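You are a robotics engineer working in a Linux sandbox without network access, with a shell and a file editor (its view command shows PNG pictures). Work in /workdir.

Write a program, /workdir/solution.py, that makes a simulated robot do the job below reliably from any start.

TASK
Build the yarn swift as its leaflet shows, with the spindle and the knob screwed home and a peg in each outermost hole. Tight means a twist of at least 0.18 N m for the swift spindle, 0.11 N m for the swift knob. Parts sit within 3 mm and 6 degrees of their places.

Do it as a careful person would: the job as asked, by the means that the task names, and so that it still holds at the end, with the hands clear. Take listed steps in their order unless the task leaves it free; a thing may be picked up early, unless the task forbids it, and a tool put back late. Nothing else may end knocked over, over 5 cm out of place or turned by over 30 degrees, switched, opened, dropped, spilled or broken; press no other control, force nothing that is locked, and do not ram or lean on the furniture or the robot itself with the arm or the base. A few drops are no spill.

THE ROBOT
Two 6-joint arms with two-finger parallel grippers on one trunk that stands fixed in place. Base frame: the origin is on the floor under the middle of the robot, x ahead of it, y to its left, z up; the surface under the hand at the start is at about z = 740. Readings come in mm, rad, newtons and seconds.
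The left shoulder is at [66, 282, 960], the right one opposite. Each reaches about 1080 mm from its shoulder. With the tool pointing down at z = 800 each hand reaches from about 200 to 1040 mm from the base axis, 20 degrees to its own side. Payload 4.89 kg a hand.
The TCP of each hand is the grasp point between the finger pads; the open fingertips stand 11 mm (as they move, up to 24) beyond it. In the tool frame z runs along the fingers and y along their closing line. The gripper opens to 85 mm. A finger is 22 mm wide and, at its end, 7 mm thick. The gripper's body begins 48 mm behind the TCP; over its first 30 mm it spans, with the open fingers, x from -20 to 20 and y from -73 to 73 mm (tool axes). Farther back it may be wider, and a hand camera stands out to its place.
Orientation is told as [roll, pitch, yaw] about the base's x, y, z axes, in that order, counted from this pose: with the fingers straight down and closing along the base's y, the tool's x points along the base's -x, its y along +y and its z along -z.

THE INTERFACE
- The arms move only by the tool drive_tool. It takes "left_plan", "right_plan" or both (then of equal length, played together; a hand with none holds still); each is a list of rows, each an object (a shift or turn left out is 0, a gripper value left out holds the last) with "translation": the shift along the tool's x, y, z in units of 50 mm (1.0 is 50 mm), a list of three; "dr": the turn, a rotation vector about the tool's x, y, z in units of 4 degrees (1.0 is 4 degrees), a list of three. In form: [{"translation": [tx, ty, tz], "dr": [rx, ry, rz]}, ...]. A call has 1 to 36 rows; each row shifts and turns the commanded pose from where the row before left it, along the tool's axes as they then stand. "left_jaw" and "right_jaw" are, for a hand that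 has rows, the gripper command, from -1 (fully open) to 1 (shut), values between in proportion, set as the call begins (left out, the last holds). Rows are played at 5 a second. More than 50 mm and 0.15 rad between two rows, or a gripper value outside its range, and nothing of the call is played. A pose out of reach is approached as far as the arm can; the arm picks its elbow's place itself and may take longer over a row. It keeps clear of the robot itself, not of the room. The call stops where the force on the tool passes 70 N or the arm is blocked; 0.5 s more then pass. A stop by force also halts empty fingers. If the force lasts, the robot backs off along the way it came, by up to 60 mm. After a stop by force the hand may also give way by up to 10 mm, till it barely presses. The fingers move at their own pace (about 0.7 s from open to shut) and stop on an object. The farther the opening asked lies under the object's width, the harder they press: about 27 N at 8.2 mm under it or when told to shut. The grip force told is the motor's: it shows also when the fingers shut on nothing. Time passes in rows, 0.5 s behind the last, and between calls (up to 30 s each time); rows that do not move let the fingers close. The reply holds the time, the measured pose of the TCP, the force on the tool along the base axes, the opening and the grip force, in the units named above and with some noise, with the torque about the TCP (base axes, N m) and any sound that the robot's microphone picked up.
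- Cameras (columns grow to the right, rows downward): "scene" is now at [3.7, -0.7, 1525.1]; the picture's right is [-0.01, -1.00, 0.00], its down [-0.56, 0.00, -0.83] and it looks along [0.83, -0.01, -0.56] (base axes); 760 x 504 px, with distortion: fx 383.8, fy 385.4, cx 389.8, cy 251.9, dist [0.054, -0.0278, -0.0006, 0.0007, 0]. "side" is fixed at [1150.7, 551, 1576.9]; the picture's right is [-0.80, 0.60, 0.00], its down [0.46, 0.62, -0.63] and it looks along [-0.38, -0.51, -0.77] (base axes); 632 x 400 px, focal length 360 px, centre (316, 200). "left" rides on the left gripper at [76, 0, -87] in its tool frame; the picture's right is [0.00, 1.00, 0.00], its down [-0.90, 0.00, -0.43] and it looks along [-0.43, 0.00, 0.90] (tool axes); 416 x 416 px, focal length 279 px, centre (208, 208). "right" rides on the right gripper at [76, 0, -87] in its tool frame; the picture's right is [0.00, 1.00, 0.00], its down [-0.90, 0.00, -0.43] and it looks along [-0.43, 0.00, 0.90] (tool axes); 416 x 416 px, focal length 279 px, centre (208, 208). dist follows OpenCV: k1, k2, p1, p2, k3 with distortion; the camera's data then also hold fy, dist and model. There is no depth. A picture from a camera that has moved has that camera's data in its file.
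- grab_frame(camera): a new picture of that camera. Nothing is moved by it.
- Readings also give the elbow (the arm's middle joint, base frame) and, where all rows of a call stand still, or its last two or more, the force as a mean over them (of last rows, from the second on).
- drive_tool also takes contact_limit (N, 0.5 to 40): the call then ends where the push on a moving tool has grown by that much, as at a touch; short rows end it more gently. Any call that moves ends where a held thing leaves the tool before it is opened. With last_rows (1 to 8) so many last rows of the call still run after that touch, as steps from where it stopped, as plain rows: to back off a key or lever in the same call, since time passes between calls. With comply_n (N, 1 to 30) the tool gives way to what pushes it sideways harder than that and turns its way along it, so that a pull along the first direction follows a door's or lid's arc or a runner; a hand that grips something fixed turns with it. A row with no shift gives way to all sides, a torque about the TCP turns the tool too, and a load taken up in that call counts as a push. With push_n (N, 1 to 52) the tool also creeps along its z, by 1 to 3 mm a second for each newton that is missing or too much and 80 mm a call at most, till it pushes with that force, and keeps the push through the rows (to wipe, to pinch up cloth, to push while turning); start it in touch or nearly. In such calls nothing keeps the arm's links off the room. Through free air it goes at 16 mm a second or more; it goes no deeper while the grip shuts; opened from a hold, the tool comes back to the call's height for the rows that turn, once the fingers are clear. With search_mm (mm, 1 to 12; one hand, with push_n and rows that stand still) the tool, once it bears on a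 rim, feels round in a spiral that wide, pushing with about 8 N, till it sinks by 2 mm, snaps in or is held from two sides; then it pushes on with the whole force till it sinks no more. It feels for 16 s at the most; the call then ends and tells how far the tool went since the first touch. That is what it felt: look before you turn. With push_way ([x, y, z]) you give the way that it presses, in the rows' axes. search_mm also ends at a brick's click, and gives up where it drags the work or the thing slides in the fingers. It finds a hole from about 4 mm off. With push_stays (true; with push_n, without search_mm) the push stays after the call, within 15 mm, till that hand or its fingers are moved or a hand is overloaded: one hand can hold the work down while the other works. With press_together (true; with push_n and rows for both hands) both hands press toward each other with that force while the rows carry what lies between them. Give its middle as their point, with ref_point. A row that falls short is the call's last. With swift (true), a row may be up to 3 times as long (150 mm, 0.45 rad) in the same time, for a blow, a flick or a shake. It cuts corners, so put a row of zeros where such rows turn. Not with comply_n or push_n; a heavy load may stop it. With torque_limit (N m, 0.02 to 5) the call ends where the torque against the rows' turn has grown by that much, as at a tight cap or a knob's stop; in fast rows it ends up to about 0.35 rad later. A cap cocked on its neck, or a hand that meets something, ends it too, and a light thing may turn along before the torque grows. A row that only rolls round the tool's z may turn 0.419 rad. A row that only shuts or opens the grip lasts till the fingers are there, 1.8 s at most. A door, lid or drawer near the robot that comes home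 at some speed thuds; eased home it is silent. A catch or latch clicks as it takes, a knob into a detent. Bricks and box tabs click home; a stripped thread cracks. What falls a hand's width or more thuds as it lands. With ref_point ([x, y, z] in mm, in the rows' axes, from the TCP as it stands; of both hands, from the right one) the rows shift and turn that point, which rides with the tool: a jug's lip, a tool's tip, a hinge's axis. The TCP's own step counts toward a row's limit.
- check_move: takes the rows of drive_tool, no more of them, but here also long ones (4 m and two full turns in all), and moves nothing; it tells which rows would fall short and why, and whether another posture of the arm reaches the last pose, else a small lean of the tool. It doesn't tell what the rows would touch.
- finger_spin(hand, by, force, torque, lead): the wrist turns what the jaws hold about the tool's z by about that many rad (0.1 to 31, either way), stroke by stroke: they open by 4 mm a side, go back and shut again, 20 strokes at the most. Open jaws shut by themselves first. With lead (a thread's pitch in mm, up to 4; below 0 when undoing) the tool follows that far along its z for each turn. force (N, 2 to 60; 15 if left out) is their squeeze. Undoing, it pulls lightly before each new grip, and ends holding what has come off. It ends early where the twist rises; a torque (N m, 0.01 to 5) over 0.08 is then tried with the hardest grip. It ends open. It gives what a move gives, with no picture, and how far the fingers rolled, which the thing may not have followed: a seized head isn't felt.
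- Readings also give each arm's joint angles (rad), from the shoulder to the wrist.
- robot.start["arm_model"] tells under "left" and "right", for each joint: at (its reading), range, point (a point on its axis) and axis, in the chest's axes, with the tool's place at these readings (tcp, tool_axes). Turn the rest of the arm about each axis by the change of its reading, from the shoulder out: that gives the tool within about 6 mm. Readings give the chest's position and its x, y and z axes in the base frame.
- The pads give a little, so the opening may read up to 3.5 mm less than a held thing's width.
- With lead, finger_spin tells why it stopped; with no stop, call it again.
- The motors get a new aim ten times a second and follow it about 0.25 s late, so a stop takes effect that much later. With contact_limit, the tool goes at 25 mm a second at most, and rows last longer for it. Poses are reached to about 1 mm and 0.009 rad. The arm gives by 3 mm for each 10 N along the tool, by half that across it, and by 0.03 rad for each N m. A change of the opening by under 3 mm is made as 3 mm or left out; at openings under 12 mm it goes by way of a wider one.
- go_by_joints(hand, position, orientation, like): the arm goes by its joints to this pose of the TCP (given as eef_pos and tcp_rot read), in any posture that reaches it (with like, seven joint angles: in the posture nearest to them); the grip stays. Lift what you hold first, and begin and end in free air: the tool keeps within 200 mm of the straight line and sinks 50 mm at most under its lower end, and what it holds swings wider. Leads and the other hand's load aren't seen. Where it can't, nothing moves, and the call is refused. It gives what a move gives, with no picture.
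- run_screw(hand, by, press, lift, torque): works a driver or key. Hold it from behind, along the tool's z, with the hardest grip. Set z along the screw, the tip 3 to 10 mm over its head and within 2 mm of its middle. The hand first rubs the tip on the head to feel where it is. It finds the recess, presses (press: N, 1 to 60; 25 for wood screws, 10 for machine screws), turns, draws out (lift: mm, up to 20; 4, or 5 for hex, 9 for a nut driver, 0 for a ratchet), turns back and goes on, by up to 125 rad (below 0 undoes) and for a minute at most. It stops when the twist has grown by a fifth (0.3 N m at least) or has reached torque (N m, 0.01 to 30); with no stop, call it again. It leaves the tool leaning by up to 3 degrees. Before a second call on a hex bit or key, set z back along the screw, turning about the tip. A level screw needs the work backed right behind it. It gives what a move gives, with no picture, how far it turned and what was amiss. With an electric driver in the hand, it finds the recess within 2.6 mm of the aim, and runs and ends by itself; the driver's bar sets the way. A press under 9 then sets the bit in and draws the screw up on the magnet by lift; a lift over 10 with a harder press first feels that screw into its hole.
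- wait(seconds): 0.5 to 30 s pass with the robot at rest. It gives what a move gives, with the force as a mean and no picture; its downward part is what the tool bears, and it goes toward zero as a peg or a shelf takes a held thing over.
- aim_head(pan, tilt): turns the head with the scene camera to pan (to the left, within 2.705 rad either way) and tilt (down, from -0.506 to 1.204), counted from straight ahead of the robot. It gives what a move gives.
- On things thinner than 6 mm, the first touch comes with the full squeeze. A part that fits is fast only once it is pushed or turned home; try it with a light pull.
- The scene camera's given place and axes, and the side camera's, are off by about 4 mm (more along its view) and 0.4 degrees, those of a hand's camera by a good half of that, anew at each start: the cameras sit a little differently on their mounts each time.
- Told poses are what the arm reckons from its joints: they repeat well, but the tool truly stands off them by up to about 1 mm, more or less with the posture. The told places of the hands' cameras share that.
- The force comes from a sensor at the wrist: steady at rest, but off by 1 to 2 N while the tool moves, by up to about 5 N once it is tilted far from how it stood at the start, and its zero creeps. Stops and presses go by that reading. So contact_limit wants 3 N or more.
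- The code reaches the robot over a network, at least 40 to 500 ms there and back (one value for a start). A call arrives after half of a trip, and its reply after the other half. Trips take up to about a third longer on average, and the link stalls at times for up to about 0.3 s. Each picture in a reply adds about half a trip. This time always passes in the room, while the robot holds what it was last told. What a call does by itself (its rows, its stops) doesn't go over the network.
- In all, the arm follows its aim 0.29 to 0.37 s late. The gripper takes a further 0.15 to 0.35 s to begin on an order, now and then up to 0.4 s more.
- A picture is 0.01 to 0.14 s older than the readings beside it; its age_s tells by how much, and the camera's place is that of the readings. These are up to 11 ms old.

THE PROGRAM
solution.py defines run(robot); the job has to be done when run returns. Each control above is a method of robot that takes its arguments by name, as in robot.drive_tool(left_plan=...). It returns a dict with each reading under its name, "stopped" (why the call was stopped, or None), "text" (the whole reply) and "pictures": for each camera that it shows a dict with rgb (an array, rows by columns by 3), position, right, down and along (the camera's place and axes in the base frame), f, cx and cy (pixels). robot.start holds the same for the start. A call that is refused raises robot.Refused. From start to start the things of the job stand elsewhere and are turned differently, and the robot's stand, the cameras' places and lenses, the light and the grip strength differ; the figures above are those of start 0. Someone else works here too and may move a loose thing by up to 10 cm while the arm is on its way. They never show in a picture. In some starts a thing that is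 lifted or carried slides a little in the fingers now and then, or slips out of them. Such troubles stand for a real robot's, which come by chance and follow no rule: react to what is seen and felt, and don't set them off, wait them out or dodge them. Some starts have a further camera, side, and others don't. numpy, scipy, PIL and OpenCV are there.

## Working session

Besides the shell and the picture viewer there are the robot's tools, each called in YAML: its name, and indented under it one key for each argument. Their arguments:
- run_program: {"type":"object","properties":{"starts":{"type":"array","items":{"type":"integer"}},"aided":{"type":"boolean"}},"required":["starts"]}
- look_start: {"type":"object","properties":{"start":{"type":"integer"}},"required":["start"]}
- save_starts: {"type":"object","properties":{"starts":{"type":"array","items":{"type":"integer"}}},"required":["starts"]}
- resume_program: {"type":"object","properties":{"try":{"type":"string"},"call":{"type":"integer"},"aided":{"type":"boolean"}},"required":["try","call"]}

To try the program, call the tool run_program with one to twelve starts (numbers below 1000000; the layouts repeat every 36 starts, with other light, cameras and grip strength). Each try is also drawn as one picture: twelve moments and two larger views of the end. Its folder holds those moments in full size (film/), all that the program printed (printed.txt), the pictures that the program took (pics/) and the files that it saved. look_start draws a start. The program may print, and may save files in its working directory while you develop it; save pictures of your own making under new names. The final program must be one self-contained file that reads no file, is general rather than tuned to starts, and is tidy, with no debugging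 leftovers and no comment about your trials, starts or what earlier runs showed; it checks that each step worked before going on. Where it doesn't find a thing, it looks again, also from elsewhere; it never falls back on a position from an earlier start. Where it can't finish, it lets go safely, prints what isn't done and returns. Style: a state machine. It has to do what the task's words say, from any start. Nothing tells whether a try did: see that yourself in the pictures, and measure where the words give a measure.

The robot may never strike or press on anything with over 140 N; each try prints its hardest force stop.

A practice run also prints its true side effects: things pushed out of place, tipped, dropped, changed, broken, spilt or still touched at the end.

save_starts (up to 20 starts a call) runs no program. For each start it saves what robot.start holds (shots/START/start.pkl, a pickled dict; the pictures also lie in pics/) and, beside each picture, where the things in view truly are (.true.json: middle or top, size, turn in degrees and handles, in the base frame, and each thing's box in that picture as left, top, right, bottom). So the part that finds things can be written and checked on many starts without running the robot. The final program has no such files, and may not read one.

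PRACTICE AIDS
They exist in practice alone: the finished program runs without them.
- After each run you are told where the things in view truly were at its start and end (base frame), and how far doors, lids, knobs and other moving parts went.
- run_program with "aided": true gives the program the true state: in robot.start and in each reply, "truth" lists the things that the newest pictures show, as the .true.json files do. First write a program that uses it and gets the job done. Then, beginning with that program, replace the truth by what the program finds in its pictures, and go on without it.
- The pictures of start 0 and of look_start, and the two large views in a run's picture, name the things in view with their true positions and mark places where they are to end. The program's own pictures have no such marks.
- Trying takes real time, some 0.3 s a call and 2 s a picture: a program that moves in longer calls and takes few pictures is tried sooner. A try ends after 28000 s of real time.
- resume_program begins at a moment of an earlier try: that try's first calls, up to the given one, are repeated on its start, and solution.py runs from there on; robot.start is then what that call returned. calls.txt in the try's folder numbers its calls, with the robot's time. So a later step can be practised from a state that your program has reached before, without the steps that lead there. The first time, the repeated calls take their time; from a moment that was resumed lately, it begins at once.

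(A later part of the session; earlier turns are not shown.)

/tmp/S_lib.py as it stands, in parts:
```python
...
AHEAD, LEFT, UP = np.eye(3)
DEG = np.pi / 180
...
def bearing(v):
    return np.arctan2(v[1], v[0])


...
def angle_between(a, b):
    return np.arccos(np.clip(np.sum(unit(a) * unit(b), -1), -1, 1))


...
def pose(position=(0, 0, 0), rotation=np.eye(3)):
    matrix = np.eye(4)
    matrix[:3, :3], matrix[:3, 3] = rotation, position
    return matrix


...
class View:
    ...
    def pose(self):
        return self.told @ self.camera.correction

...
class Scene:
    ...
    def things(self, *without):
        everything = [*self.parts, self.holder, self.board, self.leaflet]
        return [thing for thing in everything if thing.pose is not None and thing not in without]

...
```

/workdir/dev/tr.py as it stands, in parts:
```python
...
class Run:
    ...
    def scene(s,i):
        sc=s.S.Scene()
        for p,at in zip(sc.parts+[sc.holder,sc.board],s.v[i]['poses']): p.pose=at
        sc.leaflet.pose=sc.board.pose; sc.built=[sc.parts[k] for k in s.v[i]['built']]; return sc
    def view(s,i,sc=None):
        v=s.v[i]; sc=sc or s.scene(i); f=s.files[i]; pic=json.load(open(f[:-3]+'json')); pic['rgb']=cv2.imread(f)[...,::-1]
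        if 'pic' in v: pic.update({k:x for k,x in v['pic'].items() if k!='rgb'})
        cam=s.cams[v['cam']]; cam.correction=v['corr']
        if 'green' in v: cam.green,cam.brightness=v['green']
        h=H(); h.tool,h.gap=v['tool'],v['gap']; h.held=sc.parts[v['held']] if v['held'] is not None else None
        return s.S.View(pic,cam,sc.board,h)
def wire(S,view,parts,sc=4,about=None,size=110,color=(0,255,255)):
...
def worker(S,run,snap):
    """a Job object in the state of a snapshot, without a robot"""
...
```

```bash
cd /workdir && cat src/h_job.py
```

```text
# --------------------------------------------------------------------------
# The job, as a state machine
# --------------------------------------------------------------------------

class State(Enum):
    """The value of each state says what is still to do in it."""
    SURVEY = "find the parts"
    CHOOSE_SITE = "choose a place on the board"
    FOOT = "lay down the swift foot"
    CROSS_FOOT = "lay the cross foot into it"
    SPINDLE = "stand the spindle in the feet"
    TIGHTEN_SPINDLE = "screw the spindle home"
    LOWER_WASHER = "put on the lower washer"
    LOWER_ARM = "put on the lower arm"
    UPPER_ARM = "put on the upper arm"
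    UPPER_WASHER = "put on the upper washer"
    KNOB = "start the knob on the spindle"
    TIGHTEN_KNOB = "screw the knob home"
    PEGS = "stand a peg in each outermost hole"
    INSPECT = "check the swift"
    DONE = "nothing"


MAX_SETBACKS = 7  # in one state
# Heights over the swift foot's middle: as the part stands on its thread, and screwed home.
SPINDLE_HEIGHTS, KNOB_HEIGHTS = (44.5, 38.5), (90.0, 83.0)
SPINDLE_TORQUE, KNOB_TORQUE = 0.27, 0.17


class Job(Worker):
    def __init__(self, robot):
        super().__init__(robot)
        self.seats = {}  # of the built parts
        self.state_of = {}  # in which each of them was put in
        self.calibrated, self.cocked = [], False
        self.state, self.setbacks = State.SURVEY, Counter()

    def run(self):
        while self.state is not State.DONE:
            try:
                self.state = getattr(self, "do_" + self.state.name.lower())()
            except (Setback, self.robot.Refused) as setback:
                if not self.recover(setback):
                    return self.give_up()
        print("The yarn swift is built.")

    # The states. Each returns the next one, or raises a Setback.

    def do_survey(self):
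        scene = self.scene
        for hand in self.hands:
            self.park(hand)
        self.robot.aim_head(pan=0.1 * (-1) ** self.setbacks[self.state] * self.setbacks[self.state], tilt=0.75)
        picture = self.robot.grab_frame(camera="scene")["pictures"]["scene"]
        if find_board(scene.board, View(picture, Camera(), scene.board)) < 0.3:
            raise Setback("the board is not to be seen")
        scene.leaflet.pose, views = scene.board.pose, []
        for hand in self.hands:
            own = self.overview(hand)
            if hand not in self.calibrated:
                self.calibrate(hand, own)
                self.calibrated.append(hand)
            views += own
        fit([scene.board], views, (), RESTING)
        scene.leaflet.pose = scene.board.pose
        views = self.survey(views)
        tell_feet_apart(scene.foot, scene.cross_foot, views, self.others(scene.foot, scene.cross_foot))
        find_holder(scene.holder, scene.pegs, views, self.others(), scene.board)
        return State.CHOOSE_SITE

    def do_choose_site(self):
        self.scene.choose_site()
        return State.FOOT

    def do_foot(self):
        scene, foot = self.scene, self.scene.foot
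        self.clear_site(foot)
        seat = Seat(None, scene.site)
        move = self.fetch(foot, seat)
        self.put_down(move.hand, move.goal)
        self.locate(foot)
        if foot.axis[2] < 0.999 or norm(foot.position - scene.site[:3, 3]) > 15:
            raise Setback("the swift foot does not lie flat in its place")
        self.record(foot, seat)
        return State.CROSS_FOOT

    def do_cross_foot(self):
        scene = self.scene
        if norm(scene.foot.position - scene.site[:3, 3]) > 25:
            scene.built.clear()
            self.survey()
            return State.CHOOSE_SITE
        self.clear_site(scene.cross_foot)
        self.install(scene.cross_foot, Seat(scene.foot, CROSSWISE, entry=18, drop=3))
        return State.SPINDLE

    def do_spindle(self):
        self.install(self.scene.spindle, self.on_axis(SPINDLE_HEIGHTS[0], entry=9))
        return State.TIGHTEN_SPINDLE

    def do_tighten_spindle(self):
        self.tighten(self.scene.spindle, SPINDLE_HEIGHTS, depth=24, lead=1.0, torque=SPINDLE_TORQUE)
        return State.LOWER_WASHER

    def do_lower_washer(self):
        self.install(self.nearest(self.scene.washers), self.on_axis(43, entry=44))
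        return State.LOWER_ARM

    def do_lower_arm(self):
        arm = max(self.loose_of(self.scene.arms), key=lambda part: part.axis[2])
        self.install(arm, self.on_axis(55, entry=36))
        return State.UPPER_ARM

    def do_upper_arm(self):
        self.align_arms()
        lower = next(arm for arm in self.scene.arms if arm in self.scene.built)
        self.install(self.nearest(self.scene.arms), Seat(lower, CROSSWISE, entry=28, drop=3, feel=True))
        return State.UPPER_WASHER

    def do_upper_washer(self):
        self.install(self.nearest(self.scene.washers), self.on_axis(67, entry=20))
        return State.KNOB

    def do_knob(self):
        self.align_arms()
        self.install(self.scene.knob, self.on_axis(KNOB_HEIGHTS[0], entry=4))
        return State.TIGHTEN_KNOB

    def do_tighten_knob(self):
        self.tighten(self.scene.knob, KNOB_HEIGHTS, depth=6, lead=1.25, torque=KNOB_TORQUE)
        return State.PEGS

    def do_pegs(self):
        self.align_arms()
        self.install(*self.next_peg())
        if self.loose_of(self.scene.pegs):
            self.setbacks[State.PEGS] = 0
            return State.PEGS
        return State.INSPECT

    def do_inspect(self):
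        self.refit_swift(self.look_at(self.scene.built[4], 3))
        self.align_arms()
        views = [view for hand in self.hands for view in self.overview(hand)]
        self.refit_swift(views)
        state = self.check_built(views)
        for hand in self.hands:
            self.park(hand)
        return state or State.DONE

    # What the states have in common

    def on_axis(self, height, entry):
        return Seat(self.scene.foot, pose(UP * height), entry, feel=True)

    def loose_of(self, parts):
        return [part for part in parts if part not in self.scene.built]

    def nearest(self, parts):
        """Of these, the loose part that the growing swift would hem in first."""
        return min(self.loose_of(parts), key=self.scene.room_for_swift)

    def clear_site(self, but):
        for _ in range(8):
            if not self.scene.in_the_way(but):
                return
            part = self.scene.in_the_way(but)[0]
            self.locate(part)
            self.put_aside(part)
        raise Setback("the place for the swift does not come clear")

    def record(self, part, seat):
        self.scene.built.append(part)
        self.seats[part], self.state_of[part] = seat, self.state

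    def next_peg(self):
        """The next peg and its hole. Opposite holes follow each other, to keep the arms level."""
        holes = [Seat(arm, pose((end * PEG_RADIUS, 0, 43.5 * up), (np.eye(4) if up > 0 else FLIP)[:3, :3]), entry=14)
                 for arm in self.scene.arms for up in [np.sign(arm.axis[2])] for end in (1, -1)]
        pegs = self.loose_of(self.scene.pegs)
        taken = [peg.position for peg in self.scene.pegs if peg not in pegs]
        holes = [hole for hole in holes if all(norm(hole.pose[:3, 3] - place) > 30 for place in taken)]
        for peg, hole in itertools.product(pegs, holes):
            if norm(peg.position - hole.pose[:3, 3]) < 20:
                return peg, hole
        holes = sorted(holes, key=lambda hole: sum(other.carrier is hole.carrier for other in holes))

        def effort(peg, hole):
            return min(sum(max(norm(place[:2] - [60, 420 * side]) - 800, 0) ** 2
                           for place in (peg.position, hole.pose[:3, 3])) for side in (1, -1))

        return min(itertools.permutations(pegs), key=lambda order: sum(map(effort, order, holes)))[0], holes[0]

    def places_aside(self, part, upper):
        """Where the part may be put aside, with its axis as near to upper as it can rest: [(pose, cost)].

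        A bar that lies on its side is put on its edge, so that it tips over the right way.
        """
        shape, flat = part.shape, (np.eye(4) if upper[2] > 0 else FLIP)[:3, :3]
        if shape.is_bar:
            rolls = (0,) if abs(part.axis[2]) > abs(part.pose[2, 1]) else (48, -48)
            ways = [turn(UP * yaw * DEG) @ turn(AHEAD * roll * DEG) @ flat
                    for yaw in range(0, 180, 30) for roll in rolls]
        elif shape is WASHER or shape is KNOB and upper[2] > 0.7:
            ways = [np.eye(3)]
        else:
            ways = [turn(UP * yaw * DEG) @ turn(LEFT * np.pi / 2) for yaw in range(0, 360, 45)]
        return [place for way in ways for place in self.scene.free_places(part, way)]

    def direct_move(self, part, seat):
        """The move that brings the part into its seat, or None. The knob is turned at once, so it is held straight."""
        grips = [grip for grip in grips_on(part) if not (part.shape is KNOB and grip.lean)]
        return self.planner.move(part, seat.goals(part.shape), seat.entry + 25, grips)

    def way_on(self, part, at, seat):
        """The cost of the next move towards the seat, were the part put aside at this pose."""
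        here, part.pose = part.pose, at
        if part.shape is KNOB and at[2, 2] < 0.5:
            move = self.planner.move(part, goals_at(KNOB, self.places_aside(part, UP)), CARRY_HEIGHT, grips_on(part))
        else:
            move = self.direct_move(part, seat)
        part.pose = here
        return move.cost if move else 12.0

    def move_aside(self, part, seat):
        """The move that puts the part down at a free spot, or None; with a seat, so that the way on is easy."""
        on_side = part.shape.is_bar and abs(part.axis[2]) < abs(part.pose[2, 1])
        uppers = (UP, AHEAD) if part.shape is KNOB else [seat.pose[:3, 2] if seat and on_side else part.axis]
        for upper in uppers:
            places = self.places_aside(part, upper)
            if seat and not on_side:
                places = [(at, cost + self.way_on(part, at, seat)) for at, cost in places]
            for grips in (grips_on(part), end_grips(part)):
                move = self.planner.move(part, goals_at(part.shape, places), CARRY_HEIGHT, grips)
                if move:
                    return move
        return None

    def put_aside(self, part, seat=None, depth=0):
        """Puts the part aside, or else moves what keeps the fingers from it: the arms or a loose part."""
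        hindrance, room = self.planner.hindrance(part)
        move = self.move_aside(part, seat) if room > -1 or depth else None
        if move:
            self.pick(move)
            self.put_down(move.hand, move.goal)
        elif self.swing_arms_from(part):
            return
        elif room > 35 or depth > 1:
            raise Setback(f"the fingers cannot get at the {part.name}")
        else:
            self.locate(hindrance)
            self.put_aside(hindrance, None, depth + 1)

    def fetch(self, part, seat):
        """Picks the part up by a grip that fits its seat, first moving whatever stands against that."""
        for attempt in range(5):
            self.locate(part)
            free = self.planner.hindrance(part)[1] > -1
            move = self.direct_move(part, seat) if free else None
            if move and move.cost < 6 + 4 * attempt:
                self.pick(move)
                return move
            moves = None
            if free and part.shape.is_bar and part.axis @ seat.pose[:3, 2] < -0.7:
                moves = self.planner.handover(part, goals_at(part.shape, self.places_aside(part, seat.pose[:3, 2])))
            if moves:
                self.turn_over(*moves)
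            else:
                self.put_aside(part, seat)
        raise Setback(f"no grip was found for the {part.name}")

    def install(self, part, seat):
        """Brings a part into its seat, unless it is there already, and sees that it sits."""
        if norm(part.position - seat.pose[:3, 3]) > 12 or not self.is_seated(part, seat):
            move = self.fetch(part, seat)
            self.set_in(move.hand, seat, move.goal)
            if part.shape is KNOB:
                move.hand.spin(2 * np.pi, 1.25, KNOB_TORQUE)
                self.withdraw(move.hand, APPROACH)
            else:
                self.release(move.hand)
            if not self.is_seated(part, seat):
                raise Setback(f"the {part.name} does not sit right", part)
        self.record(part, seat)

    def is_seated(self, part, seat):
        before, part.pose = part.pose, seat.pose
        views = self.look_at(part)
        self.refit_swift(views)
        height = self.height_in_seat(part, seat, views)
        threaded = part.shape in (KNOB, SPINDLE)
        seated = height is not None and (-9 if threaded else -4) < height < (2 if part.shape.is_bar else 3.5)
        part.pose = moved(seat.pose, UP * height * threaded) if seated else before
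        return seated

    def tighten(self, part, heights, **thread):
        """Screws a part down till the twist is reached, and sees that it has gone all the way."""
        undo, self.cocked = self.cocked, False
        tight = self.screw(part, undo=undo, **thread)
        seat = self.on_axis(heights[1], entry=heights[0] - heights[1])
        views = self.look_at(part, 3)
        self.refit_swift(views)
        height = self.height_in_seat(part, seat, views)
        if height is None:
            raise Setback(f"the {part.name} does not stand straight")
        if height > 3 or not tight:
            part.pose, self.cocked = moved(seat.pose, UP * height), tight
            raise Setback(f"the {part.name} is not screwed home")
        part.pose, self.seats[part] = seat.pose, seat

    def align_arms(self):
        """Turns the arms back over the feet where they have swung away."""
        self.turn_arms(bearing(self.scene.foot.pose[:3, 0]), np.pi, 2 * DEG)

    def swing_arms_from(self, part):
        """Turns the arms so that a part near them lies midway between two; tells whether that was needed."""
        offset = part.position - self.scene.foot.position
        near = norm(offset) < 280 and any(arm in self.scene.built for arm in self.scene.arms)
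        return near and self.turn_arms(bearing(offset) + np.pi / 4, np.pi / 2, 10 * DEG)

    def turn_arms(self, goal, period, tolerance):
        """Turns the built arms to a bearing, give or take a period; tells whether they had to be turned."""
        scene = self.scene
        arms = [part for part in scene.built if part.shape is ARM]
        for attempt in range(6):
            error = wrap(goal - bearing(arms[0].pose[:3, 0]), period)
            if abs(error) < tolerance:
                return attempt > 0
            change = turned(np.eye(4), turn(UP * np.clip(error, -0.5, 0.5)), arms[0].position)
            hand, tool = self.planner.turning(arms, change)
            self.travel(hand, backed(tool, APPROACH), 46.0)
            if hand.drive(tool, step=4, contact_limit=6):
                self.withdraw(hand, APPROACH)
                raise Setback("the fingers met something on their way to the arm")
            hand.set_gap(24.0)
            hand.drive(*(turned(tool, turn(turn_vector(change[:3, :3]) * share), arms[0].position)
                         for share in (0.25, 0.5, 0.75, 1)), step=4)
            hand.set_gap(44.0)
            self.withdraw(hand, APPROACH)
            for part in scene.built:
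                if part.shape in (ARM, PEG):
                    part.pose = change @ part.pose
            self.refit_swift(self.look_at(arms[0]))
        raise Setback("the arms do not stay where they are turned")

    def check_built(self, views):
        """Takes the parts that have left their seats off the list; returns the state that puts them back."""
        scene = self.scene
        for part in scene.built[:0:-1]:
            covered = part.shape is not PEG and part is not scene.built[-1]
            if covered or self.refit(Part(part.name, part.shape, part.pose), views, part) > GOOD_FIT:
                continue
            if not self.is_seated(part, self.seats[part]):
                scene.built.remove(part)
                part.pose = None
                self.survey()
                return self.check_built(views) or self.state_of[part]
        return None

    # When things go wrong

    def make_safe(self):
        """Frees the feet, puts down whatever is held, and parks the hands."""
        self.free_feet()
        for hand in self.hands:
            if hand.held:
                self.lift(hand)
                part = hand.held
                goals = goals_at(part.shape, self.places_aside(part, part.axis) + [(hand.origin, 4.0)])
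                cost, goal = self.planner.delivery(hand, part, Grip(hand.grip, hand.gap, 0, 0), goals, CARRY_HEIGHT, 0)
                if np.isfinite(cost):
                    self.put_down(hand, goal)
                else:
                    self.lower(hand, TABLE_TOP, 4.0)
                    self.release(hand)
            elif not self.is_parked(hand) and hand.tool[2, 3] < 930:
                self.withdraw(hand, 30)
        for hand in self.hands:
            self.park(hand)

    def recover(self, setback):
        """Gets the hands clear and looks at everything afresh; tells whether to go on."""
        while True:
            print(f"Setback while trying to {self.state.value}: {setback}")
            self.setbacks[self.state] += 1
            if self.setbacks[self.state] > MAX_SETBACKS:
                return False
            try:
                if getattr(setback, "part", None) in self.scene.loose():
                    setback.part.pose = None
                self.make_safe()
                if self.state is not State.SURVEY:
                    self.state = self.check_built(self.survey()) or self.state
                return True
            except (Setback, self.robot.Refused) as further:
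                setback = further

    def give_up(self):
        try:
            self.make_safe()
        except (Setback, self.robot.Refused) as setback:
            print(f"The hands could not be parked: {setback}")
        states = list(State)
        print("Not done: " + "; ".join(state.value for state in states[states.index(self.state):-1]) + ".")


def run(robot):
    Job(robot).run()
```

```bash
cd /workdir; cat dev/trace.py dev/tr.py dev/t_plan3.py dev/build.py dev/stat.py dev/f.sh; nproc; free -g
```

```text
# ---- development hook: logs to trace.txt, saves views
import time as _time, pickle as _pickle, traceback as _tb
np.set_printoptions(precision=1, suppress=True, linewidth=170)
_LOG = []; _VIEWS = []; _TRUTH = {}; _T0 = _time.process_time(); _J = [None]; _N = [0]; _SIM = [0]
def _log(*a): _LOG.append(f"[c{_N[0]} v{len(_VIEWS)} t{_SIM[0]:.0f} cpu{_time.process_time()-_T0:.0f}] " + " ".join(str(x) for x in a))
def _p(at): return 'None' if at is None else f"{at[:3,3]} tilt{angle_between(at[:3,2],UP)/DEG:.1f} yaw{bearing(at[:3,0])/DEG:.1f}"
class _Spy:
    def __init__(s, r): s.r = r; s.start = r.start; s.Refused = r.Refused
    def __getattr__(s, n):
        def f(**k):
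            if _SIM[0] > LIMIT: raise TimeoutError('dev limit')
            _N[0] += 1; rep = getattr(s.r, n)(**k); _SIM[0] = rep.get('time', _SIM[0])
            if n == 'finger_spin': _log('   spin', k, '->', rep['stopped'], rep.get('fingers rolled'), 'z', rep[k['hand']+'_eef_pos'][2])
            elif 'search_mm' in k: _log('   FEEL', rep['stopped'], [l for l in rep['text'].split('\n') if 'first touch' in l], 'z %.1f' % [h for h in _J[0].hands if h.name + '_plan' in k][0].tool[2, 3], [rep[h + '_eef_pos'] for h in ('left', 'right') if h + '_plan' in k])
            elif rep.get('stopped') and 'as was asked' not in rep['stopped']: _log('   STOP', rep['stopped'])
            if rep.get('heard'): _log('   HEARD', rep['heard'])
            if n == 'grab_frame': s.pic = rep['pictures'][k['camera']]; s.truth = rep.get('truth')
            return rep
        return f
def _true(part):
    T = _J[0].robot.truth
    if not T or part.pose is None: return ''
    c = [t for t in T if t['name'].split()[-1] == part.name.split()[-1]]
    if not c: return ''
    t = min(c, key=lambda t: norm(np.array(t['centre']) - part.position))
    return f" | truth-est {np.array(t['centre']) - part.position} tilt{t['tilt']} yaw{t['yaw']}"
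def _wrap(cls, name, after=None, before=None):
    old = getattr(cls, name)
    def new(self, *a, **k):
        if before: before(self, *a, **k)
        r = old(self, *a, **k)
        if after: after(self, r, *a, **k)
        return r
    setattr(cls, name, new)
def _pic(s, v, h):
    _VIEWS.append(dict(pic={k: x for k, x in s.robot.pic.items() if k != 'rgb'}, green=(h.camera.green, h.camera.brightness), cam=h.name, corr=h.camera.correction, tool=h.tool, gap=h.gap, state=s.state.name, truth=s.robot.truth,
        held=s.scene.parts.index(h.held) if h.held else None, poses=[p.pose for p in s.scene.parts + [s.scene.holder, s.scene.board]], built=[s.scene.parts.index(p) for p in s.scene.built]))
_wrap(Worker, 'picture', _pic)
_wrap(Worker, 'calibrate', lambda s, r, h, v: _log('calibrated', h.name, h.camera.correction[:3, 3], turn_vector(h.camera.correction[:3, :3]) / DEG))
_wrap(Worker, 'survey', lambda s, r, *a: _log('survey', '; '.join(f"{p.name} {p.position.round()} t{angle_between(p.axis,UP)/DEG:.0f}" for p in s.scene.loose())))
_wrap(Worker, 'locate', lambda s, r, p: _log(' located', p.name, _p(p.pose), _true(p)))
_wrap(Worker, 'pick', lambda s, r, m: _log(' picked gap', m.hand.gap), lambda s, m: _log(' pick', m.part.name, m.hand.name, f'lean{m.grip.lean/DEG:.0f} cost{m.cost:.1f} open{m.opening:.0f} grip', m.grip.at[:3, 3], 'goal', _p(m.goal)))
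_wrap(Worker, 'refit_swift', lambda s, r, v: _log(f'  swift {r:.2f}', _p(s.scene.foot.pose), _true(s.scene.foot), *[f'armyaw{bearing(p.pose[:3,0])/DEG:.1f}' for p in s.scene.built[4:5]]))
def _g0(s, h, v): s._g = h.grip
_wrap(Worker, 'refit_grip', lambda s, r, h, v: _log('  grip change', h.grip[:3, 3] - s._g[:3, 3], turn_vector(h.grip[:3, :3] @ s._g[:3, :3].T) / DEG, 'score %.2f' % fit([Part('', h.held.shape, h.held.pose)], [v], (), FIXED, (2,)), _true(h.held)), _g0)
_wrap(Worker, 'aim_at', lambda s, r, h, at: _log('  aimed err', h.held.position - at[:3, 3], 'at', at[:3, 3]))
_wrap(Worker, 'lower', lambda s, r, h, z, st: _log(f'  lower to {z:.1f}: touched {r} z {h.held.position[2]:.1f}'))
_wrap(Worker, 'height_in_seat', lambda s, r, p, seat, *a: _log(' height_in_seat', p.name, r if r is None else round(r, 1), _true(p)))
_wrap(Worker, 'press_feet', lambda s, r, h, t: _log(' pressing', h.name, _p(h.tool), 'off', h.tool[:3, 3] - t[:3, 3]))
_wrap(Worker, 'turn_over', None, lambda s, g, t: _log(' turn over', g.hand.name, g.grip.at[:3, 3], t.hand.name, t.grip.at[:3, 3]))
_wrap(Worker, 'come_down', lambda s, r, h, seat, z: _log(f'  came down {r} {h.held.position[2] - z:.1f}'))
_wrap(Job, 'put_aside', None, lambda s, p, *a: _log(' put aside', p.name))
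_wrap(Planner, 'turning', lambda s, r, a, c: _log(' align by %.1f' % (turn_vector(c[:3, :3])[2] / DEG)))
_wrap(Scene, 'choose_site', lambda s, r: _log('site', _p(s.site), [p.name for p in s.in_the_way(s.foot)]))
_wrap(Job, 'recover', None, lambda s, e: _log('SETBACK', e))
for _s in State:
    if _s is not State.DONE: _wrap(Job, 'do_' + _s.name.lower(), None, lambda s: (_log('==', s.state.name), _snap(s)))
_SNAPS = []
def _snap(j):
    sc = j.scene; al = sc.parts + [sc.holder, sc.board, sc.leaflet]
    _SNAPS.append(dict(call=_N[0], state=j.state.name, poses=[p.pose for p in al], built=[al.index(p) for p in sc.built], site=sc.site,
        seats={al.index(p): (al.index(s.carrier) if s.carrier else None, s.offset, s.entry, s.drop, j.state_of[p].name) for p, s in j.seats.items()},
        cams=[(h.camera.correction, h.camera.green, h.camera.brightness) for h in j.hands], tools=[(h.tool, h.aim, h.gap) for h in j.hands]))
RESUME = None; LIMIT = 1850
def run(robot):
    if RESUME:
        sn = _pickle.loads(RESUME)
        for h, (t, a, g) in zip(('left', 'right'), sn['tools']):
            robot.start.setdefault(h + '_eef_pos', t[:3, 3]); robot.start.setdefault(h + '_finger_gap', g)
            robot.start.setdefault(h + '_tcp_rot', Rotation.from_matrix(t[:3, :3] @ TOOL_DOWN).as_euler('xyz'))
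    j = _J[0] = Job(_Spy(robot)); j.robot.truth = None
    if RESUME:
        sc = j.scene; al = sc.parts + [sc.holder, sc.board, sc.leaflet]; _N[0] = sn['call']
        for p, at in zip(al, sn['poses']): p.pose = at
        sc.built = [al[i] for i in sn['built']]; sc.site = sn['site']; j.state = State[sn['state']]
        for i, (c, o, e, d, st) in sn['seats'].items(): j.seats[al[i]] = Seat(None if c is None else al[c], o, e, d); j.state_of[al[i]] = State[st]
        for h, c, t in zip(j.hands, sn['cams'], sn['tools']): h.camera.correction, h.camera.green, h.camera.brightness = c; h.track(t[1])
    try: j.run()
    except Exception: _log(_tb.format_exc()); print('CRASH', _tb.format_exc()[-200:])
    finally:
        _log('end rss', __import__('resource').getrusage(0).ru_maxrss // 1024); open('trace.txt', 'w').write('\n'.join(_LOG) + '\n'); _pickle.dump(dict(views=_VIEWS, snaps=_SNAPS), open('trace.pkl', 'wb'))
import pickle,glob,json,sys,numpy as np,cv2
sys.path.insert(0,'/workdir/dev'); import data
class H:
    pass
class Run:
    def __init__(s,S,name):
        s.S=S; s.dir=glob.glob('/workdir/runs/'+name)[0]; d=pickle.load(open(s.dir+'/trace.pkl','rb')); s.v=d['views']; s.snaps=d['snaps']
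        s.files=[f for f in sorted(glob.glob(s.dir+'/pics/*.png'),key=lambda f:int(f.split('/')[-1].split('_')[0])) if not f.split('/')[-1].startswith('000') and 'scene' not in f]
        s.files=s.files[len(s.files)-len(s.v):]
        s.cams={c:S.Camera() for c in('left','right')}
    def scene(s,i):
        sc=s.S.Scene()
        for p,at in zip(sc.parts+[sc.holder,sc.board],s.v[i]['poses']): p.pose=at
        sc.leaflet.pose=sc.board.pose; sc.built=[sc.parts[k] for k in s.v[i]['built']]; return sc
    def view(s,i,sc=None):
        v=s.v[i]; sc=sc or s.scene(i); f=s.files[i]; pic=json.load(open(f[:-3]+'json')); pic['rgb']=cv2.imread(f)[...,::-1]
        if 'pic' in v: pic.update({k:x for k,x in v['pic'].items() if k!='rgb'})
        cam=s.cams[v['cam']]; cam.correction=v['corr']
        if 'green' in v: cam.green,cam.brightness=v['green']
        h=H(); h.tool,h.gap=v['tool'],v['gap']; h.held=sc.parts[v['held']] if v['held'] is not None else None
        return s.S.View(pic,cam,sc.board,h)
def wire(S,view,parts,sc=4,about=None,size=110,color=(0,255,255)):
    im=cv2.resize(view.rgb.clip(0,255).astype(np.uint8),None,fx=sc,fy=sc,interpolation=cv2.INTER_CUBIC)
    for p in parts:
        for e in S.outline(view,p):
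            for a in view.project(e.points)[0] if len(e.points) else []:
                cv2.circle(im,tuple(int(round(((c+.5)*sc-.5)*8)) for c in a),8,color,-1,cv2.LINE_AA,3)
    if about is not None:
        c=((view.project(np.array(about,float))[0]+.5)*sc).astype(int); h=size*sc//2
        im=np.pad(im,((h,h),(h,h),(0,0))); c=np.clip(c,0,416*sc); im=im[c[1]:c[1]+2*h,c[0]:c[0]+2*h]
    return im
def worker(S,run,snap):
    """a Job object in the state of a snapshot, without a robot"""
    class R: pass
    r=R(); r.start={}
    for h,(t,a,g) in zip(('left','right'),snap['tools']):
        r.start[h+'_eef_pos']=t[:3,3]; r.start[h+'_finger_gap']=g; r.start[h+'_tcp_rot']=S.Rotation.from_matrix(t[:3,:3]@S.TOOL_DOWN).as_euler('xyz')
    j=S.Job(r); sc=j.scene; al=sc.parts+[sc.holder,sc.board,sc.leaflet]
    for p,at in zip(al,snap['poses']): p.pose=at
    sc.built=[al[i] for i in snap['built']]; sc.site=snap['site']; j.state=S.State[snap['state']]
    for i,(c,o,e,d,st) in snap['seats'].items(): j.seats[al[i]]=S.Seat(None if c is None else al[c],o,e,d)
    return j
import sys,time; sys.path.insert(0,'/workdir/dev')
from data import *; from tr import *
S=lib(); np.set_printoptions(precision=1,suppress=True,linewidth=170)
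globals().update({k:v for k,v in S.__dict__.items() if not k.startswith('__')})
def show(m): return m and f'{m.hand.name} lean{m.grip.lean/DEG:.0f} c{m.cost:.1f} w{m.grip.width:.0f} grip{m.grip.at[:3,3]} goal{m.goal[:3,3]} ax{m.goal[:3,2]}'
def load(name,state,k):
    r=Run(S,name); sn=[s for s in r.snaps if s['state']==state][k]; return worker(S,r,sn)
def test(name,state,k,getps):
    j=load(name,state,k); sc=j.scene
    part,seat=getps(j); part.pose=rested(part,sc.board)
    for _ in range(3):
        t=time.time(); m=j.direct_move(part,seat); print(name,part.name,part.position,'direct',show(m),'%.0fs'%(time.time()-t))
        if m and m.cost<6: break
        m=j.move_aside(part,seat); print('   aside',show(m),'%.0fs'%(time.time()-t))
        if not m: break
        part.pose=m.goal
    return j,m
if __name__=='__main__':
    test('021_start10','SPINDLE',1,lambda j:(j.scene.spindle,j.on_axis(44.5,9)))
    test('021_start27','LOWER_WASHER',1,lambda j:(max(j.scene.washers,key=lambda w:w.position[0]),j.on_axis(43,44)))
    test('021_start2','UPPER_WASHER',1,lambda j:(j.nearest(j.scene.washers),j.on_axis(67,20)))
    test('021_start19','PEGS',1,lambda j:j.next_peg())
    test('021_start1','PEGS',-1,lambda j:(max(j.loose_of(j.scene.pegs),key=lambda w:w.position[0]),j.next_peg()[1]))
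    j,m=test('021_start3','PEGS',2,lambda j:j.next_peg())
    for h in j.hands: h.tool=h.aim=j.rest_pose(h); h.gap=85
    print(j.planner.path(m.hand,backed(m.part.pose@inverse(m.grip.at),APPROACH),m.opening))
import sys,glob
# build.py [hook.py ...] -> solution.py
parts=[open(f).read().rstrip('\n') for f in sorted(glob.glob('/workdir/src/*.py'))+sys.argv[1:]]
open('/workdir/solution.py','w').write('\n\n\n'.join(parts)+'\n')
import sys,glob,re
# tries per pick, per state
for f in sorted(glob.glob('/workdir/runs/%s*/trace.txt'%sys.argv[1]),key=lambda f:int(f.split('start')[1].split('/')[0])):
    out=[];cur=None;t=0
    for l in open(f):
        m=re.match(r'\[c(\d+) v(\d+) t(\d+)',l)
        if not m: continue
        t=m[3]
        if '== ' in l:
            s=l.split('== ')[1].strip()
            if s!=cur: out.append(' '+''.join(w[:2] for w in s.split('_'))+':'); cur=s
        elif 'put aside' in l: out.append('a')
        elif ' pick ' in l: out.append('lr'['right' in l].upper())
        elif 'aimed' in l:
            if out[-1].isdigit(): out[-1]=str(int(out[-1])+1)
            else: out.append('1')
        elif 'SETBACK' in l: out.append('!')
        elif 'align by' in l: out.append('~')
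    print(f.split('/')[-2][9:],'t'+t,''.join(out))
#!/bin/bash
# f.sh RUN PATTERN N [width] [before]
grep -v "aimed\|lower to" /workdir/runs/$1/trace.txt | grep -m1 -B${5:-0} -A$3 -- "$2" | head -$(($3+1+${5:-0})) | sed 's/ cpu[0-9]*//; s/  */ /g; s/\[ /[/g; s/truth-est/T/' | cut -c1-${4:-160}
2
               total        used        free      shared  buff/cache   available
Mem:               3           0           3           0           0           3
Swap:              0           0           0
```

```bash
cd /workdir && ls runs/022_start29 runs/022_start2; grep -n -i "setback" runs/022_start*/printed.txt | cut -c1-200 | head -70
```

```text
runs/022_start2:
calls.txt
film
film.png
pics
printed.txt
solution.py
trace.pkl
trace.txt

runs/022_start29:
calls.txt
film
film.png
pics
printed.txt
solution.py
trace.pkl
trace.txt
runs/022_start1/printed.txt:1:Setback while trying to lay the cross foot into it: the cross foot does not sit right
runs/022_start10/printed.txt:1:Setback while trying to put on the upper arm: the fingers did not get the arm right
runs/022_start12/printed.txt:1:Setback while trying to stand a peg in each outermost hole: the peg slipped out of the fingers
runs/022_start15/printed.txt:1:Setback while trying to put on the lower arm: the arm slipped out of the fingers
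runs/022_start15/printed.txt:2:Setback while trying to put on the lower arm: the arm is not where it was
runs/022_start15/printed.txt:3:Setback while trying to stand a peg in each outermost hole: the peg slipped out of the fingers
runs/022_start19/printed.txt:1:Setback while trying to lay down the swift foot: the knob is not where it was
runs/022_start2/printed.txt:1:Setback while trying to lay the cross foot into it: the cross foot is not where it was
runs/022_start2/printed.txt:2:Setback while trying to lay the cross foot into it: the fingers cannot get at the cross foot
runs/022_start2/printed.txt:3:Setback while trying to lay the cross foot into it: the fingers cannot get at the cross foot
runs/022_start2/printed.txt:4:Setback while trying to lay the cross foot into it: the fingers cannot get at the cross foot
runs/022_start2/printed.txt:5:Setback while trying to lay the cross foot into it: the fingers cannot get at the cross foot
runs/022_start2/printed.txt:6:Setback while trying to lay the cross foot into it: the fingers cannot get at the cross foot
runs/022_start2/printed.txt:7:Setback while trying to lay the cross foot into it: the fingers cannot get at the cross foot
runs/022_start2/printed.txt:8:Setback while trying to lay the cross foot into it: the fingers cannot get at the cross foot
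runs/022_start21/printed.txt:1:Setback while trying to stand a peg in each outermost hole: the peg does not go into its place
runs/022_start21/printed.txt:2:Setback while trying to stand a peg in each outermost hole: the arm is not where it was
runs/022_start23/printed.txt:1:Setback while trying to stand a peg in each outermost hole: the arm is not where it was
runs/022_start27/printed.txt:1:Setback while trying to put on the upper washer: the washer slipped out of the fingers
runs/022_start29/printed.txt:1:Setback while trying to lay the cross foot into it: the cross foot does not sit right
runs/022_start29/printed.txt:2:Setback while trying to put on the upper washer: the washer slipped out of the fingers
runs/022_start29/printed.txt:3:Setback while trying to put on the upper washer: the washer could not be made out
runs/022_start29/printed.txt:4:Setback while trying to put on the upper washer: the washer could not be made out
runs/022_start29/printed.txt:5:Setback while trying to put on the upper washer: the washer could not be made out
runs/022_start29/printed.txt:6:Setback while trying to put on the upper washer: the washer could not be made out
runs/022_start29/printed.txt:7:Setback while trying to put on the upper washer: the washer could not be made out
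runs/022_start29/printed.txt:8:Setback while trying to put on the upper washer: the washer could not be made out
```

```bash
cd /workdir && cat > dev/t_s2.py <<'E'
from t_plan3 import *
r=Run(S,'022_start2')
for s in r.snaps: print(s['state'],s['call'])
j=worker(S,r,r.snaps[-1]); sc=j.scene
for p in sc.things(): print(p.name,p.position,'tilt%.0f yaw%.0f'%(angle_between(p.axis,UP)/DEG,bearing(p.pose[:3,0])/DEG))
i=len(r.v)-1
ims=[wire(S,r.view(k),[r.scene(k).cross_foot],2) for k in (i-9,i-8,i-1,i)]
cv2.imwrite('/workdir/view/m.png',np.vstack([np.hstack(ims[:2]),np.hstack(ims[2:])])[...,::-1])
E
cd dev && python t_s2.py; grep -n "located cross\|SETBACK" ../runs/022_start2/trace.txt | head -8 | cut -c1-200
```

```text
SURVEY 0
CHOOSE_SITE 41
FOOT 41
CROSS_FOOT 62
CROSS_FOOT 89
CROSS_FOOT 112
CROSS_FOOT 135
CROSS_FOOT 158
CROSS_FOOT 181
CROSS_FOOT 204
CROSS_FOOT 227
swift foot [838.3 161.2 758.3] tilt0 yaw134
cross foot [ 891.4 -202.6  758. ] tilt180 yaw-1
arm [850.6 327.  757. ] tilt0 yaw-1
arm [852.3 401.9 757. ] tilt180 yaw-1
peg [ 891.6 -263.2  806.5] tilt0 yaw2
peg [ 791.3 -261.7  806.5] tilt0 yaw11
peg [ 841.3 -262.4  806.5] tilt0 yaw-53
peg [ 941.5 -264.   806.5] tilt0 yaw-18
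spindle [726.   38.1 763.6] tilt90 yaw-115
washer [856.5 265.6 753. ] tilt0 yaw-130
washer [965.6 205.1 753. ] tilt0 yaw92
knob [645.3   8.6 751. ] tilt0 yaw6
peg holder [ 841.4 -262.4  760. ] tilt0 yaw-1
board [846.5  71.9 744.5] tilt0 yaw-1
leaflet [846.5  71.9 744.5] tilt0 yaw-1
16:[c68 v26 t134 cpu21]  located cross foot [ 842.8 -182.5  758. ] tilt180.0 yaw-0.8  | truth-est [ 0.2 -0.5  0. ] tilt180 yaw-1.0
18:[c70 v27 t138 cpu21] SETBACK the cross foot is not where it was
22:[c93 v37 t176 cpu25]  located cross foot [ 891.2 -202.9  758. ] tilt180.0 yaw-1.5  | truth-est [-0.2 -0.1  0. ] tilt180 yaw-1.0
24:[c93 v37 t176 cpu28] SETBACK the fingers cannot get at the cross foot
28:[c116 v47 t217 cpu30]  located cross foot [ 891.2 -202.7  758. ] tilt180.0 yaw-1.5  | truth-est [-0.2 -0.3 -0. ] tilt180 yaw-1.0
30:[c116 v47 t217 cpu32] SETBACK the fingers cannot get at the cross foot
34:[c139 v57 t258 cpu34]  located cross foot [ 891.1 -202.8  758. ] tilt180.0 yaw-1.5  | truth-est [-0.1 -0.2 -0. ] tilt180 yaw-1.0
36:[c139 v57 t258 cpu37] SETBACK the fingers cannot get at the cross foot
```

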